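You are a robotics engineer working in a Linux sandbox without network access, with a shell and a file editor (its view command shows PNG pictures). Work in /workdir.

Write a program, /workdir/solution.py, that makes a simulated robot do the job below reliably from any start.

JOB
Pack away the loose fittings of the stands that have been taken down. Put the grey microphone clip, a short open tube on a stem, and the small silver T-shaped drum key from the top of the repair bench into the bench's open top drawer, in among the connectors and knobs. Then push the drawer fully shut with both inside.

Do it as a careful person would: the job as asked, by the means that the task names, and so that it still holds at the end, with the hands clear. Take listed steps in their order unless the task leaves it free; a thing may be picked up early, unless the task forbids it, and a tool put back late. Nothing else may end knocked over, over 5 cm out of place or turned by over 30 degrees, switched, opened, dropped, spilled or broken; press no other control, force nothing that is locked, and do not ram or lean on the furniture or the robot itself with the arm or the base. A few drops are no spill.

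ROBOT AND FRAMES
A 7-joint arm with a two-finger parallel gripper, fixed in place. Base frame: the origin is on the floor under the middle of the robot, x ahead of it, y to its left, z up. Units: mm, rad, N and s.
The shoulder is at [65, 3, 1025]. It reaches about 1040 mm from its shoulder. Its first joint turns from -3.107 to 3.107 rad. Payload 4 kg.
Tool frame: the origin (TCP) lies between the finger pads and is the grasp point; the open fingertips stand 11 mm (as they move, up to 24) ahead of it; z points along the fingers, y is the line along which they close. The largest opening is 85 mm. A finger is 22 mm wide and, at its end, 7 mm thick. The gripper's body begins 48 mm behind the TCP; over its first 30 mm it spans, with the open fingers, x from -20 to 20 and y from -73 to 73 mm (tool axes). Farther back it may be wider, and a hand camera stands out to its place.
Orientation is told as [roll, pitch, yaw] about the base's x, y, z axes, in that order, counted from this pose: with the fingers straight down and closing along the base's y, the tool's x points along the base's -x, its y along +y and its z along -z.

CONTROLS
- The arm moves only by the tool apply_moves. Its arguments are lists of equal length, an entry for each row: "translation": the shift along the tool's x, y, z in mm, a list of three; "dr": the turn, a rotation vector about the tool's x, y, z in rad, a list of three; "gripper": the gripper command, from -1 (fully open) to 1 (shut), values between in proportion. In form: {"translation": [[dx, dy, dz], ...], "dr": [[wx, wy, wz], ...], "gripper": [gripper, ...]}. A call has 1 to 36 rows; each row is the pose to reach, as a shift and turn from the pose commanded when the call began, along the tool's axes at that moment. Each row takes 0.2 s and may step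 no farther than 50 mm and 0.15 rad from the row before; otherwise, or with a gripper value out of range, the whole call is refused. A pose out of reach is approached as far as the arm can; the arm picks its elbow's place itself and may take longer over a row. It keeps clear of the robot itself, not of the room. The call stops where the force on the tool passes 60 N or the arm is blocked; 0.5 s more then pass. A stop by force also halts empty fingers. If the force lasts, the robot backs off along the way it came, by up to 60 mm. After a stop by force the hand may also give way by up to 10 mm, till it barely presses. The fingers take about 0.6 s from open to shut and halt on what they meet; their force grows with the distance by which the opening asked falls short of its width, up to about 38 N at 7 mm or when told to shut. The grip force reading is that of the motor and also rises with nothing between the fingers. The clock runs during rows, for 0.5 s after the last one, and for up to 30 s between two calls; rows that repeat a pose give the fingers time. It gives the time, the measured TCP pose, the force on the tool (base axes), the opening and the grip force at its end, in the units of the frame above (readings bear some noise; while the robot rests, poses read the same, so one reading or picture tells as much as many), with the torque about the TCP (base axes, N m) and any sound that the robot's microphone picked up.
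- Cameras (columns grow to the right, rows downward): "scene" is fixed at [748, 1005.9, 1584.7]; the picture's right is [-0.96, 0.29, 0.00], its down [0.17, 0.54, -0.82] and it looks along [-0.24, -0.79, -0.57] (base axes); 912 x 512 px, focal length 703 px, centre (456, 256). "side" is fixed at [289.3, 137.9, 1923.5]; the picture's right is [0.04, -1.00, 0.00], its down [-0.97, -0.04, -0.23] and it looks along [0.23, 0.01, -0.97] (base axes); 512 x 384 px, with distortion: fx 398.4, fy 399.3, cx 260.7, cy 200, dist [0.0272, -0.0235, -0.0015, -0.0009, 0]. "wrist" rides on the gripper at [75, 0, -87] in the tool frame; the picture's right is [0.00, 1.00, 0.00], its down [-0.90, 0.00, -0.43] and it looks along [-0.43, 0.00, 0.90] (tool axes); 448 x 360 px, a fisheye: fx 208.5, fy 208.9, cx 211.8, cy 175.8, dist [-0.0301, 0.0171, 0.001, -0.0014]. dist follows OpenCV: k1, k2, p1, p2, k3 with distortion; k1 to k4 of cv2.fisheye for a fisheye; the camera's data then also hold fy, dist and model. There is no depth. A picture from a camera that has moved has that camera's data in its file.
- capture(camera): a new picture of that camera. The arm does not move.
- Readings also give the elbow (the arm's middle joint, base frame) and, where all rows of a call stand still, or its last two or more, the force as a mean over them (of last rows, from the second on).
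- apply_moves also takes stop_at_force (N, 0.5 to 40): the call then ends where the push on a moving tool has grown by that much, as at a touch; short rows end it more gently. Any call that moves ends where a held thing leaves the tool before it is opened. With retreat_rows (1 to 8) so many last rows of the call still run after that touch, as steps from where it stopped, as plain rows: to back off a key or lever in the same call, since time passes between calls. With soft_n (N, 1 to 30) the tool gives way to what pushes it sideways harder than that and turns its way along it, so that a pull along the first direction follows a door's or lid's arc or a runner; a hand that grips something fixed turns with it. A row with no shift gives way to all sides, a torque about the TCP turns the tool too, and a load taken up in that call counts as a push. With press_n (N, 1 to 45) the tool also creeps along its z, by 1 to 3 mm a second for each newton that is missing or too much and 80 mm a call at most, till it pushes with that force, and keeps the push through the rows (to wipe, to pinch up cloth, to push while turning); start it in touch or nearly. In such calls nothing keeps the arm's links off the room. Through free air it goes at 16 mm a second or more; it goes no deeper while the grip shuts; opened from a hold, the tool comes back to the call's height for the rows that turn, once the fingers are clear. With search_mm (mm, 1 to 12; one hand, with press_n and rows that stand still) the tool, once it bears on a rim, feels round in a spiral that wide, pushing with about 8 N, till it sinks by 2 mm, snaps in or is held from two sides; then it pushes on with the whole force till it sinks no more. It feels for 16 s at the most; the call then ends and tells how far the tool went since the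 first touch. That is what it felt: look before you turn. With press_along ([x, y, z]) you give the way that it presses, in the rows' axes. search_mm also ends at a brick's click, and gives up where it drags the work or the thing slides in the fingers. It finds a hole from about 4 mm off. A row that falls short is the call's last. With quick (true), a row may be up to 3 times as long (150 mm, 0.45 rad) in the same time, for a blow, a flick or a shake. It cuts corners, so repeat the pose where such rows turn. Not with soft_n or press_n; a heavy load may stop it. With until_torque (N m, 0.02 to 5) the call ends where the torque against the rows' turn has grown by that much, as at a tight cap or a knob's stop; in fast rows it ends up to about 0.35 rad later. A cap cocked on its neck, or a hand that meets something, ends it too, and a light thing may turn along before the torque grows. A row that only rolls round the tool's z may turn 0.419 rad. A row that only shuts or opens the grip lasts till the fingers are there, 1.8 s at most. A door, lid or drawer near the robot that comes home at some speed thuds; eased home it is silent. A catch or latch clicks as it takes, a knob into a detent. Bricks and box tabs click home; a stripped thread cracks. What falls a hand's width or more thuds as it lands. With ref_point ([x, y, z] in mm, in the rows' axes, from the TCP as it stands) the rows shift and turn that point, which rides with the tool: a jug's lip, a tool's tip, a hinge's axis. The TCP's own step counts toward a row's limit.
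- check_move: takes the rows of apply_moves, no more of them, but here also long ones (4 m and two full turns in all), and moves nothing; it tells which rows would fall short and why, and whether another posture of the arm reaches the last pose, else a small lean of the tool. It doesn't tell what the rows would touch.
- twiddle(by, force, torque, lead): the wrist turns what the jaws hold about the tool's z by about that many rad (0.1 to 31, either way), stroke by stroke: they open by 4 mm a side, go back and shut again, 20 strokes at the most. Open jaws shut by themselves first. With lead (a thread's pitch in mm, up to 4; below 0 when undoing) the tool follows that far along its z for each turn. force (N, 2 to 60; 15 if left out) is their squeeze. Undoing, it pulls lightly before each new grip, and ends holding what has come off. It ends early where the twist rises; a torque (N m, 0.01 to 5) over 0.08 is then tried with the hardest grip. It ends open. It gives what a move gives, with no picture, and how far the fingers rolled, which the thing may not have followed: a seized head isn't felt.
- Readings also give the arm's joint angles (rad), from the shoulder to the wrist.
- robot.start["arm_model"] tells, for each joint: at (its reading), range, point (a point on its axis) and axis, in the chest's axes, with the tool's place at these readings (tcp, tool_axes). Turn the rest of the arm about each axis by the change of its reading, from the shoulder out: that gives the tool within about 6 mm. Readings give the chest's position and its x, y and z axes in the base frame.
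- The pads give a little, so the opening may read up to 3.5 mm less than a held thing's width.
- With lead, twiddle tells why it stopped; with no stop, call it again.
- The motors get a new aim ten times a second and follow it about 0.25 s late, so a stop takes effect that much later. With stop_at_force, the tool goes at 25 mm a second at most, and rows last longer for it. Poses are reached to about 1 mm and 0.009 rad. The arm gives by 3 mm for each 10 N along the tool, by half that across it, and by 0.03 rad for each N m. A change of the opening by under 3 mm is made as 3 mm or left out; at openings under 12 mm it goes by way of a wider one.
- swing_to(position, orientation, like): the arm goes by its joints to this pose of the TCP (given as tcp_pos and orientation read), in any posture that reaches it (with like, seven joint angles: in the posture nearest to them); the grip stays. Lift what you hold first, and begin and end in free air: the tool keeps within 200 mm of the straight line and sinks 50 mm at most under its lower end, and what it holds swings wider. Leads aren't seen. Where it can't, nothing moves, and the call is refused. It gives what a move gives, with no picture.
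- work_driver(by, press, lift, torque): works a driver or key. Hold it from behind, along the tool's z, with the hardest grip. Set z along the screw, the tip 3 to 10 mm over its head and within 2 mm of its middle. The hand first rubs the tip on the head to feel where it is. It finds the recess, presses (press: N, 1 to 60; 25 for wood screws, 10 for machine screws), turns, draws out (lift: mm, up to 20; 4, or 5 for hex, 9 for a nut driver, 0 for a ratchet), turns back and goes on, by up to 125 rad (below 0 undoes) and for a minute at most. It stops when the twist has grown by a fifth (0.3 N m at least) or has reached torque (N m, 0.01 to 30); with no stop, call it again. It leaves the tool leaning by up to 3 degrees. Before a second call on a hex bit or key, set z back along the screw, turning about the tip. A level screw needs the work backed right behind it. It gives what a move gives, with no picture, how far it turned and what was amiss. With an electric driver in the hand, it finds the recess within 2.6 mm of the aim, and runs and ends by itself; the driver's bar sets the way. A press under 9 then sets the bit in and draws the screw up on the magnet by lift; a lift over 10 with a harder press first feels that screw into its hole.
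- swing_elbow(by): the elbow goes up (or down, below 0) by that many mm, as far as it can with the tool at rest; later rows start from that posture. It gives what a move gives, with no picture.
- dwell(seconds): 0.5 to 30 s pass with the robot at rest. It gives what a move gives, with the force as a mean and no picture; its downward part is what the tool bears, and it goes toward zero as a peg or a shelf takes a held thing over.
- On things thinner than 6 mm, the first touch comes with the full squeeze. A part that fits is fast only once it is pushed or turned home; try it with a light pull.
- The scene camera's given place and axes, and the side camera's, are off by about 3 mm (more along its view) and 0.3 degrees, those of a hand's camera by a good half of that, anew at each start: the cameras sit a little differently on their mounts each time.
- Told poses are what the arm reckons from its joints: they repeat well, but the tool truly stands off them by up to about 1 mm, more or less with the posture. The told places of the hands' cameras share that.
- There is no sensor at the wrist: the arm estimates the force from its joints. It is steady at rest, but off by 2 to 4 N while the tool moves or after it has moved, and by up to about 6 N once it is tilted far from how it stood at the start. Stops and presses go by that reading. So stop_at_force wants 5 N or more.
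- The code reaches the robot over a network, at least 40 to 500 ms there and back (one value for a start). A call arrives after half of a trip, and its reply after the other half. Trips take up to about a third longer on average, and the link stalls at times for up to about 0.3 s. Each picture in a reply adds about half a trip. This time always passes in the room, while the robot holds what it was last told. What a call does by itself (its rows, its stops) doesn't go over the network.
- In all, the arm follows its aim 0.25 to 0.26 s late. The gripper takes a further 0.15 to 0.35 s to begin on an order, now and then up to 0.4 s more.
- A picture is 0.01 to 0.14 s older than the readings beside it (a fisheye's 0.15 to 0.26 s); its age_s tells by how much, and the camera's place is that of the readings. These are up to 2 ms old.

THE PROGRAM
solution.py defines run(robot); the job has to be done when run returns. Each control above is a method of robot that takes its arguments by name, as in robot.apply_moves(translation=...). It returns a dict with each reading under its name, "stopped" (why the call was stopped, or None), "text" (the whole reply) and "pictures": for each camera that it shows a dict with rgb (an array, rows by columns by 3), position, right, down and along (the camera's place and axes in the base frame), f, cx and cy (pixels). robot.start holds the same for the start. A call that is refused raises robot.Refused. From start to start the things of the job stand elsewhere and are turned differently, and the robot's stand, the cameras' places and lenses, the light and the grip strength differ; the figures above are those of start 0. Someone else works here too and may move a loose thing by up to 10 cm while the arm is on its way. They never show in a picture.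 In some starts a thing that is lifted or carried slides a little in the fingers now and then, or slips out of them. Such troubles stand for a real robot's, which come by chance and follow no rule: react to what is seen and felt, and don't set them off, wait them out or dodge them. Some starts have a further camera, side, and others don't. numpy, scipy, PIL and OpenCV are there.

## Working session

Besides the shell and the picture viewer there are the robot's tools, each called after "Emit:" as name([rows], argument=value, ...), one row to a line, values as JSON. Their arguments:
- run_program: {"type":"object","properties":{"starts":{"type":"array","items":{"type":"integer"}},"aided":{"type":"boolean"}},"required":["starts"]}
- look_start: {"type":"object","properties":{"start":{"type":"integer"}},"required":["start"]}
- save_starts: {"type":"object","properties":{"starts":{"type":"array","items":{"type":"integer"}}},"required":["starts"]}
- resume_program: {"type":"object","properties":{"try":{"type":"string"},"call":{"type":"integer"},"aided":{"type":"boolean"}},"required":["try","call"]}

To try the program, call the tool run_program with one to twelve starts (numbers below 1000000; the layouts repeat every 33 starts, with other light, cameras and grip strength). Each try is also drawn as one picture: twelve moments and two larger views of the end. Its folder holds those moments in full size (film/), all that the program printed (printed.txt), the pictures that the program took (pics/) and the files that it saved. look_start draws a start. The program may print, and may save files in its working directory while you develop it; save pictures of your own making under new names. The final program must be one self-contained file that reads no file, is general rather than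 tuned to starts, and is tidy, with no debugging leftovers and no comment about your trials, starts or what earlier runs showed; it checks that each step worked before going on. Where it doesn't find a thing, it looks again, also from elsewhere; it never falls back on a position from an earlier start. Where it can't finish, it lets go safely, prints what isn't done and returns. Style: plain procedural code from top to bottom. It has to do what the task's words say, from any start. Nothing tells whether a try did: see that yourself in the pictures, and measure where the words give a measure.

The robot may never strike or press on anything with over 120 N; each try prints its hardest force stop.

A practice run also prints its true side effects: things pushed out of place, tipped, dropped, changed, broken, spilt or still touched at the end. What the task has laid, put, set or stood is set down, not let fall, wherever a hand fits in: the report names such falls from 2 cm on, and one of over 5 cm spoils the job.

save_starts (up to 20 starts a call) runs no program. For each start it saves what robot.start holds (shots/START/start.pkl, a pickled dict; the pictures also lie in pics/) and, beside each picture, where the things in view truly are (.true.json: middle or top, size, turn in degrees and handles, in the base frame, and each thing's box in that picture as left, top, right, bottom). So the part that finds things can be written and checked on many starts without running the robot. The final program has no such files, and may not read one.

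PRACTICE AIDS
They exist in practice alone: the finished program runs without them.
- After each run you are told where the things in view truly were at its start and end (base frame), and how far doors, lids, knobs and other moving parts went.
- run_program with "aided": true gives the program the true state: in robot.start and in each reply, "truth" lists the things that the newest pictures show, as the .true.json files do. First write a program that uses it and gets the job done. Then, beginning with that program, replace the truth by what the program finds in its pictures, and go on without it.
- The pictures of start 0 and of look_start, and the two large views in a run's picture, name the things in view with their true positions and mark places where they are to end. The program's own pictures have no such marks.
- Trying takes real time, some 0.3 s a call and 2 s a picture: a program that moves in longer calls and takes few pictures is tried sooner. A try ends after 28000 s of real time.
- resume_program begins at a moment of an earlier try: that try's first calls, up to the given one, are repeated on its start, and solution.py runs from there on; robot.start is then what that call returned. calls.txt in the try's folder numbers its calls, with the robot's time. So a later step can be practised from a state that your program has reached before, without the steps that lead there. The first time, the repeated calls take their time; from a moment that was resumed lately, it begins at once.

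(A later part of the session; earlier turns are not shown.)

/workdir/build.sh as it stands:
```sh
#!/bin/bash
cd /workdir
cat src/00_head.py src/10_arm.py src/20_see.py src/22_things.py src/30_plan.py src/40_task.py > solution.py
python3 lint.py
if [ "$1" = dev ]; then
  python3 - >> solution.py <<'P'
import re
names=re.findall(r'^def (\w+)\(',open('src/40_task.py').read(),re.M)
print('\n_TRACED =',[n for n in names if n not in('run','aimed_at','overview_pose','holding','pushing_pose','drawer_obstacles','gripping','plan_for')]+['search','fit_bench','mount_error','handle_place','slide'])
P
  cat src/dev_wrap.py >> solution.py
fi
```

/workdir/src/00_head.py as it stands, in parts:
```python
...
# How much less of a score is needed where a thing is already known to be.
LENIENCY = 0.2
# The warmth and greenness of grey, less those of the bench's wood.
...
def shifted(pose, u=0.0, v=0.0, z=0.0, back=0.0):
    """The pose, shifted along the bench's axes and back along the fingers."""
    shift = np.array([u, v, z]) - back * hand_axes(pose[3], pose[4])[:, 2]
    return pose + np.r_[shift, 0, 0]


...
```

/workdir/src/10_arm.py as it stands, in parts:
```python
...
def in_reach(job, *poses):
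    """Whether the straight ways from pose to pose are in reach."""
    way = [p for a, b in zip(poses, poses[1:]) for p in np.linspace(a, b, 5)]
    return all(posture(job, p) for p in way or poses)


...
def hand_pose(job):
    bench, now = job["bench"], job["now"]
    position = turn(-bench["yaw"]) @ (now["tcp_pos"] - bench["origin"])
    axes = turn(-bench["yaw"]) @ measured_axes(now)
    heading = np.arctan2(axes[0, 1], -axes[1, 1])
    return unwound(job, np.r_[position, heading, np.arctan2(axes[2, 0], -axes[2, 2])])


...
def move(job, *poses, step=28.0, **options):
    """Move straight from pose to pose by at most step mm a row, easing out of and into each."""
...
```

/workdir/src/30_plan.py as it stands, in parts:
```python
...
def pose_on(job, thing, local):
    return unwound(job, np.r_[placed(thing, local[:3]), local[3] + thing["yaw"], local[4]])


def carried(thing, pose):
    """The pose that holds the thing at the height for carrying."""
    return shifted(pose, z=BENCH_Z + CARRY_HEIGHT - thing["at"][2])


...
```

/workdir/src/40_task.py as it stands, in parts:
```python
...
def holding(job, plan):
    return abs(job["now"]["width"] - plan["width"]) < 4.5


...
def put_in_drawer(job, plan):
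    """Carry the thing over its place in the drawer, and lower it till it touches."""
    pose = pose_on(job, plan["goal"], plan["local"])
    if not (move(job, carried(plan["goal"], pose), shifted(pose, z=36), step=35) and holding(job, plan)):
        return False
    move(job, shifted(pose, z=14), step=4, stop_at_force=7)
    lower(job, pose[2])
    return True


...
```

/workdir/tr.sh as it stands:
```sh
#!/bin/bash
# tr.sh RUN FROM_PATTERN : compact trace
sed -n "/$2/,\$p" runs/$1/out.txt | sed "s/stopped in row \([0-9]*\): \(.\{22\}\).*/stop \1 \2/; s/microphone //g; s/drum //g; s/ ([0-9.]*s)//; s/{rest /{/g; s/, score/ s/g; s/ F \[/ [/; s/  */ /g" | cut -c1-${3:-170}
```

```bash
cd /workdir; python3 summ2.py 'runs/021*' | cut -c1-600; ./tr.sh 021_start3308 'take_aim' 200 | grep -v "drawer_views\|^ pic.*-2[0-9][0-9]" | head -90
```

```text
021_start3308 K.24 C.23 C.40 | w32 @275,-24 room6 L43 d.29 d.57 d.44 K.29 K.36 | w42 @30,-168 room5 L0 LOST at [-72.7, -57.0, 965.5] - - - - - - d.11 click u-38 F-14.9 h-23.50 [0.-2.0.]
021_start3311 K.33 C.54 C.56 | w32 @34,-120 room6 L0 d.42 d.40 d.36 K.33 K.18 | w42 @25,48 room5 L0 PICK-FAIL w0.0 K.47 K.40 | w42 @50,-41 room5 L0 d.57 d.59 d.34 click u-36 F-11.3 h-20.50 [-2.0.0.]
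021_start3318 K.25 C.16 C.20 | w32 @19,97 room5 L0 d.34 d.25 d.53 K.32 K.11 | w42 @196,-31 room5 L18 d.36 d.20 d.41 click u-36 F-10.5 h-21.00 [-2.-4.0.]
021_start3324 K.37 C.46 - C0.05 | w32 @33,-107 room5 L0 PICK-FAIL w0.0 C.23 C.19 | w32 @52,-170 room5 L0 d.42 d.58 d.52 K.36 K.26 | w46 @250,-12 room4 L25 d.12 d.11 d.13 click u-36 F-10.8 h-20.50 [-2.-4.0.]
021_start3331 K.13 C.51 C.42 | w32 @92,-123 room6 L10 d.04 d.37 d.40 K.11 K.27 | w42 @276,-26 room-2 L50 DRAWN K.20 K.27 | w42 @277,-26 room2 L37 SLIDE1 d.31 d.60 d.18 click u-37 F-13.9 h-21.50 [0.0.0.]
021_start3388 K.38 C.35 AIM-NONE C.36 AIM-NONE C.36 AIM-NONE C.33 AIM-NONE C.38 C.49 | w40 @266,-20 room6 L56 DRAWN C.34 C.40 | w32 @220,-60 room7 L37 SLIDE1 d.38 d.53 d.38 K.41 K.22 | w46 @42,24 room5 L10 d.40 d.21 d.53 click u-37 F-12.5 h-21.00 [0.-6.0.]
 take_aim clip -> {width 32, opening 56, depth 18.50, poor False s 10.36, goal {clip standing, at [-102. -111. 724.], yaw 0.00}, room 6.00, thing {clip standing, at [275. -23.5 900. ], yaw 1.20 s 0.40
 #20 t128 [250.6 -14.5 973.5] [-21 43] [-1.2, -1.9, -0.2] w 55.9 
 #21 t130 [266.6 -19.8 954.1] [-21 43] [-2.0, -2.0, -2.0] w 55.9 
 #22 t132 [269.7 -21.2 952.1] [-21 43] [-1.1, -1.8, -1.8] w 55.9 
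 #23 t133 [269.5 -21.6 952. ] [-21 43] [-1.3, -3.7, -1.5] w 32.4 
 take_hold -> True
 pic 6 [('clip', '[275. -23. 931.]', -112, 1), (' key', '[ 32. -168. 905.]', -15, 0)]
 #26 t136 [269.2 -20.7 993.8] [-21 43] [-1.1, -2.0, -3.3] w 32.4 
 pic 7 [('clip', '[275. -22. 973.]', -111, 1), (' key', '[ 32. -168. 905.]', -15, 0)]
 slide -> 0
 lift -> True
 #29 t142 [-101.3 -104.9 811.9] [-90 43] [-2.1, -2.5, 0.5] w 32.4 
 #30 t144 [-102.9 -105.1 789.5] [-90 43] [-1.1, -0.6, -0.5] w 32.4 
 #31 t148 [-102.6 -105.2 776.2] [-90 43] [-2.8, -1.5, 1.3] w 32.4 stop 13 the force on the tool 
 lower -> None
 put_in_drawer -> True
 #32 t149 [-102.6 -105.2 776.2] [-90 43] [-2.9, -1.5, 0.9] w 39.1 
 #33 t151 [-102.9 -104.6 816.3] [-90 43] [-0.5, -2.1, -1.2] w 39.1 
 #34 t154 [-102.6 -105. 1010.3] [-90 43] [-0.9, -2.4, -0.4] w 39.1 
 let_go -> None
 #35 t163 [-123.5 -26.8 1010.2] [90 5] [-1.3, -1.1, -0.6] w 39.1 
 #36 t164 [-122.5 -26.3 922.7] [90 5] [0.1, -0.5, 1.2] w 85.1 
 pic 8 [('clip', '[-102. -110. 755.]', 180, 0), (' key', '[ 32. -168. 905.]', -15, 0)]
 #39 t171 [-217.9 -9.9 899.6] [ 0 30] [-1.2, -1.3, -1.1] w 85.1 
 pic 9 [('clip', '[-102. -110. 755.]', 180, 0), (' key', '[ 32. -168. 905.]', -15, 0)]
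 #42 t176 [-122.7 -11.2 922.5] [-91 0] [-1.9, 0.1, 0.1] w 85.1 
 pic 10 [('clip', '[-102. -110. 755.]', 180, 0), (' key', '[ 32. -168. 905.]', -15, 0)]
 search clip -> {clip standing, at [-102. -110.5 724. ], yaw -0.03 s 0.29}
 search clip -> {clip standing, at [-101.5 -111. 724. ], yaw -0.02 s 0.57}
 search clip -> {clip standing, at [-102. -111.5 724. ], yaw 0.00 s 0.44}
 seen_in_drawer clip -> True
pack clip -> True
 room_to_keep key -> []
 #45 t189 [-123.4 -11.1 1011.1] [-90 0] [-0.6, -0.4, -0.6] w 85.1 
 #46 t193 [ -0.5 -69.3 1088.6] [ 0 28] [-0.3, -1.5, -0.5] w 85.1 
 pic 11 [('clip', '[-102. -110. 755.]', 180, 0), (' key', '[ 32. -168. 905.]', -15, 0)]
 search key -> {key lying, at [ 30.5 -168. 900. ], yaw 6.00 s 0.29}
 find_on_bench key -> [{key lying, at [ 30.5 -168. 900. ], yaw 6.00 s 0.29}, view]
 #49 t198 [ 48.2 -172.8 998.1] [-16 0] [-0.8, -0.2, 1.8] w 85.1 
 pic 12 [('clip', '[-102. -110. 755.]', 180, 0), (' key', '[ 32. -168. 905.]', -15, 0)]
 search key -> {key lying, at [ 29.5 -167.5 900. ], yaw 6.02 s 0.36}
 take_aim key -> {width 42, opening 66, depth 4.50, poor False s 11.87, goal {key lying, at [-102. -47. 724.], yaw 1.57}, room 5.10, thing {key lying, at [ 29.5 -167.5 900. ], yaw 6.02 s 0.36}}
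 #52 t202 [ 46.6 -171.8 952.7] [-15 0] [-0.2, -0.9, 0.3] w 66.5 
 #53 t204 [ 46.9 -172.7 926.6] [-15 0] [-0.7, -0.1, 1.3] w 66.5 
 #54 t205 [ 46.6 -171.8 923.5] [-15 0] [-1.5, -0.3, 1.4] w 66.5 
 #55 t207 [ 46.6 -171.7 923.5] [-15 0] [-1.4, -0.2, 1.5] w 42.1 
 take_hold -> True
 pic 13 [('clip', '[-102. -110. 755.]', 180, 0), (' key', '[ 32. -168. 905.]', -15, 0)]
 #58 t210 [ 47. -173.1 965. ] [-15 0] [-0.6, -0.6, -1.4] w 42.1 
 pic 14 [('clip', '[-102. -110. 755.]', 180, 0), (' key', '[ 32. -168. 946.]', -15, 1)]
 slide -> 0
 lift -> True
 #61 t214 [-72.7 -57. 965.5] [69 0] [-0.5, -0.7, 0.2] w 0.0 stop 13 the held thing left th
 put_in_drawer -> False
 #62 t216 [-72.7 -57. 965.5] [69 0] [-0.3, -0.5, 0.7] w 0.0 
 #63 t218 [-72.7 -57. 965.5] [69 0] [-0.3, -0.4, 0.7] w 8.1 
 #64 t220 [ -73.1 -57. 1005.9] [69 0] [-0.9, -0.3, -1.1] w 8.1 
 let_go -> None
 #65 t223 [ -0.1 -69.4 1089.6] [ 0 28] [-0.7, -1.7, -1.4] w 85.1 
 pic 15 [('clip', '[-129. -80. 739.]', 84, 83), (' key', '[-102. -144. 729.]', -94, 7)]
 search key -> None
 #68 t228 [ 58.3 -160.8 1040.6] [ 0 20] [-1.3, -0.4, -1.0] w 85.1 
 pic 16 [('clip', '[-129. -80. 739.]', 84, 83), (' key', '[-102. -144. 729.]', -94, 7)]
 search key -> None
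 #71 t233 [ 93.8 -56.3 1041.9] [45 20] [-2.2, -2.9, 0.3] w 85.1 
 pic 17 [('clip', '[-129. -80. 739.]', 84, 83), (' key', '[-102. -144. 729.]', -94, 7)]
 search key -> None
 #74 t238 [ 97.6 110.2 1040.7] [ 0 20] [-1.4, -1.3, 1.4] w 85.1 
 pic 18 [('clip', '[-129. -80. 739.]', 84, 83), (' key', '[-102. -144. 729.]', -94, 7)]
 search key -> None
 find_on_bench key -> [None, None]
 #77 t244 [-123.2 -25.9 922.9] [90 5] [-0.8, -0.7, 0.7] w 85.1 
 pic 19 [('clip', '[-129. -80. 739.]', 84, 83), (' key', '[-102. -144. 729.]', -94, 7)]
 #80 t251 [-217.9 -9.4 898.6] [ 0 30] [-1.1, -1.5, -0.5] w 85.1 
 pic 20 [('clip', '[-129. -80. 739.]', 84, 83), (' key', '[-102. -144. 729.]', -94, 7)]
 #83 t256 [-122.6 -10.2 923.4] [-90 0] [-0.8, -0.3, 0.6] w 85.1 
 pic 21 [('clip', '[-129. -80. 739.]', 84, 83), (' key', '[-102. -144. 729.]', -94, 7)]
 search key -> None
 search key -> None
 search key -> {key lying, at [-102. -144. 724.], yaw 4.64 s 0.11}
 seen_in_drawer key -> True
pack key -> True
 #86 t263 [-123. -10.4 1009.8] [-90 0] [-0.5, -1.4, 0.7] w 0.0 
 #87 t266 [-316.9 -0.3 1010.3] [0 0] [-0.7, -1.5, 0.9] w 0.0 
 #88 t268 [-316.5 0.4 884.8] [0 0] [-0.8, 0.3, 1.0] w 0.0 
 #89 t272 [-316.3 -0.1 805. ] [0 0] [-1.0, -0.6, 0.3] w 0.0 
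 reach_handle -> True
 #90 t280 [-140.6 0.9 798.9] [ 0 20] [-5.2, -2.0, 1.3] w 0.0 
 #91 t284 [-53.8 0. 796.1] [ 0 30] [-6.1, -0.4, -0.8] w 0.0 
 #92 t288 [-38.1 0.7 793.8] [ 0 30] [-14.9, -2.4, -0.3] w 0.0 heard: click
```

```bash
cd /workdir && ./tr.sh 021_start3324 'find_on_bench' 200 | head -16; echo; ./tr.sh 021_start3331 'room_to_keep drum' 200 | head -32;  ./tr.sh 021_start3311 'room_to_keep drum' 200 | head -24
```

```text
 find_on_bench clip -> [{clip standing, at [ 34. -107.5 900. ], yaw 1.64 s 0.46}, view]
 #18 t97 [ 34.2 -107.8 1025.1] [4 0] [0.6, 0.6, 0.0] w 85.3 
 pic 5 [('clip', '[ 34. -107. 931.]', -86, 0), (' key', '[250. -11. 905.]', 115, 0)]
 search clip -> None
 search clip -> {clip standing, at [ 33. -107. 900.], yaw 1.62 s -0.05}
 take_aim clip -> {width 32, opening 56, depth 18.50, poor False s 12.34, goal {clip standing, at [-118. 65. 724.], yaw 0.00}, room 5.39, thing {clip standing, at [ 33. -107. 900.], yaw 1.62 s -0.05}}
 #21 t101 [ 33.2 -106.7 980.3] [3 0] [0.2, 0.1, 0.6] w 56.0 
 #22 t103 [ 33. -107.3 954.9] [3 0] [0.0, -0.2, -0.6] w 56.0 
 #23 t104 [ 33.1 -106.6 950.6] [3 0] [-0.2, 1.2, 0.5] w 56.0 
 #24 t106 [ 33.1 -106.7 950.6] [3 0] [-0.2, 1.3, 0.5] w 0.0 
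 take_hold -> False
 #25 t108 [ 33.1 -106.7 950.6] [3 0] [-0.2, 1.2, 0.5] w 0.0 
 #26 t110 [ 33.1 -106.7 950.6] [3 0] [-0.2, 1.2, 0.6] w 8.0 
 #27 t111 [ 32.5 -107. 991.2] [3 0] [-0.1, 2.0, -0.2] w 8.0 
 #28 t112 [ 32.4 -106.9 1009.9] [3 0] [-0.2, 0.8, -0.5] w 8.0 
 let_go -> None

 room_to_keep key -> []
 #45 t200 [-120.1 -9.8 1009.9] [-90 0] [-0.4, 1.4, -0.1] w 85.3 
 #46 t205 [ -1.1 -69.8 1090.1] [ 0 28] [-3.5, -0.1, -0.7] w 85.3 
 #47 t206 [ -1. -70. 1089.9] [ 0 28] [-3.1, -0.8, -0.6] w 85.3 
 pic 11 [('clip', '[-102. -112. 755.]', -106, 0), (' key', '[275. -25. 905.]', 156, 7)]
 search key -> {key lying, at [275.5 -25. 900. ], yaw 2.76 s 0.11}
 find_on_bench key -> [{key lying, at [275.5 -25. 900. ], yaw 2.76 s 0.11}, view]
 #50 t213 [196.6 6.6 970.7] [-22 50] [-3.5, 2.0, 0.9] w 85.3 
 pic 12 [('clip', '[-102. -112. 755.]', -106, 0), (' key', '[275. -25. 905.]', 156, 7)]
 search key -> {key lying, at [276.5 -25.5 900. ], yaw 2.71 s 0.27}
 take_aim key -> {width 42, opening 66, depth 4.50, poor True s -4.04, goal {key lying, at [-102. -49. 724.], yaw 1.83}, room -2.19, thing {key lying, at [276.5 -25.5 900. ], yaw 2.71 s 0.27}}
 #53 t218 [231.2 -4.5 942.5] [-25 50] [-4.0, 0.4, 0.6] w 66.3 
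 #54 t220 [249. -12.3 926.3] [-25 50] [-2.2, 1.3, 0.7] w 66.3 
 #55 t222 [252. -14.1 923.6] [-25 50] [-2.2, 1.8, 1.8] w 66.3 
 #56 t224 [252.9 -13.9 924. ] [-25 50] [-2.1, 0.1, 0.8] w 42.5 
 take_hold -> True
 #57 t226 [248.6 -21.3 928.4] [-10 50] [-2.9, 0.5, -0.1] w 42.5 
 #58 t228 [249.2 -20.5 923.4] [-10 50] [-3.0, -0.8, 3.9] w 42.5 
 lower -> None
 #59 t230 [249.4 -21.1 922.2] [-10 50] [-3.3, -1.2, 3.6] w 49.6 
 #60 t232 [249. -20.9 960.6] [-10 50] [-2.4, 0.2, -0.1] w 50.0 
 #61 t234 [ 248.8 -21.4 1010.3] [-10 50] [-3.1, 1.9, 2.0] w 50.0 
 let_go -> None
 draw_nearer -> True
 #62 t237 [ -1.4 -70.8 1088.8] [ 0 28] [-2.1, 1.1, 0.7] w 84.7 
 pic 13 [('clip', '[-102. -112. 755.]', -106, 0), (' key', '[275. -25. 905.]', 170, 7)]
 search key -> {key lying, at [275. -25. 900.], yaw 3.02 s 0.20}
 find_on_bench key -> [{key lying, at [275. -25. 900.], yaw 3.02 s 0.20}, view]
 #65 t243 [206.6 -16.9 984.2] [-7 37] [-1.9, 0.8, 0.7] w 84.7 
 pic 14 [('clip', '[-102. -112. 755.]', -106, 0), (' key', '[275. -25. 905.]', 170, 7)]
 search key -> {key lying, at [277. -25.5 900. ], yaw 2.97 s 0.27}
 take_aim key -> {width 42, opening 66, depth 4.50, poor False s 6.34, goal {key lying, at [-102. -47. 724.], yaw 1.57}, room 2.00, thing {key lying, at [277. -25.5 900. ], yaw 2.97 s 0.27}}
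 room_to_keep key -> []
 #45 t148 [-123.6 -10.7 1010.6] [-90 0] [-0.3, 1.0, -1.4] w 85.3 
 #46 t152 [ -0.8 -70.1 1089.9] [ 0 28] [0.8, -1.2, -1.2] w 85.3 
 #47 t153 [ -0.9 -69.8 1089.6] [ 0 28] [0.7, -0.4, -1.2] w 85.3 
 pic 11 [('clip', '[-102. -114. 755.]', 0, 0), (' key', '[ 26. 48. 905.]', 23, 0)]
 search key -> {key lying, at [ 23. 48.5 900. ], yaw 0.37 s 0.33}
 find_on_bench key -> [{key lying, at [ 23. 48.5 900. ], yaw 0.37 s 0.33}, view]
 #50 t160 [ 39.4 55. 1010. ] [21 0] [0.8, 2.9, -2.3] w 85.3 
 #51 t161 [ 40.2 54.4 997.6] [21 0] [-0.7, 0.6, -0.8] w 85.3 
 pic 12 [('clip', '[-102. -114. 755.]', 0, 0), (' key', '[ 26. 48. 905.]', 23, 0)]
 search key -> {key lying, at [ 25. 48. 900.], yaw 0.49 s 0.18}
 take_aim key -> {width 42, opening 66, depth 4.50, poor False s 12.29, goal {key lying, at [-100. -49. 724.], yaw 1.57}, room 5.00, thing {key lying, at [ 25. 48. 900.], yaw 0.49 s 0.18}}
 #54 t164 [ 41.7 57.1 953.5] [28 0] [0.8, 0.4, 0.6] w 66.1 
 #55 t166 [ 40.2 55.8 926.3] [28 0] [1.4, 0.5, -0.4] w 66.1 
 #56 t168 [ 40.5 56.5 923.1] [28 0] [-0.6, -0.1, -0.8] w 66.1 
 #57 t170 [ 41.1 56.4 923.9] [28 0] [-0.6, 0.5, 1.2] w 0.0 
 take_hold -> False
 #58 t171 [ 41.1 56.4 923.9] [28 0] [-0.5, 0.6, 1.5] w 0.0 
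 #59 t173 [ 41.5 55.7 924.3] [28 0] [1.1, -0.8, 2.3] w 7.5 
 #60 t175 [ 40.6 56.7 962.7] [28 0] [-0.5, 1.3, -1.9] w 8.1 
 #61 t176 [ 40.3 56.9 1010.1] [28 0] [0.7, -0.4, -2.0] w 8.1 
 let_go -> None
 #62 t180 [ -0.9 -70.2 1090.5] [ 0 28] [1.7, 0.6, -2.0] w 8.1 
 #63 t181 [ -0.4 -70.2 1088.9] [ 0 28] [1.3, 0.9, -1.8] w 84.7 
```

```bash
cd /workdir && python3 - <<'E'
def sub(f,a,b):
    s=open(f).read();assert s.count(a)==1,(f,a,s.count(a));open(f,'w').write(s.replace(a,b))
K='src/40_task.py'
sub(K,'''    """Carry the thing over its place in the drawer, and lower it till it touches."""
    pose = pose_on(job, plan["goal"], plan["local"])
    if not (move(job, carried(plan["goal"], pose), shifted(pose, z=36), step=35) and holding(job, plan)):
        return False
''','''    """Carry the thing low over the bench to its edge, from there the short way into the drawer,
    and lower it till it touches."""
    pose = pose_on(job, plan["goal"], plan["local"])
    above = carried(plan["goal"], pose)
    edge = shifted(above, u=25 - plan["goal"]["at"][0])
    way = [edge, above] if in_reach(job, hand_pose(job), edge, above) else [above]
    if not (move(job, *way, shifted(pose, z=36), step=45) and holding(job, plan)):
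        return False
''')
sub('src/00_head.py','LENIENCY = 0.2','LENIENCY = 0.3')
E
./build.sh dev; grep -n "leg = " -A1 src/10_arm.py
```

```text
unused: []
long lines: [] lines 1089
80:    leg = 36 if abs(rows[-1][3] - rows[0][3]) < 2.8 else 22
81-    return all(send(job, rows[i:i + leg], **options) for i in range(0, len(rows), leg))
```

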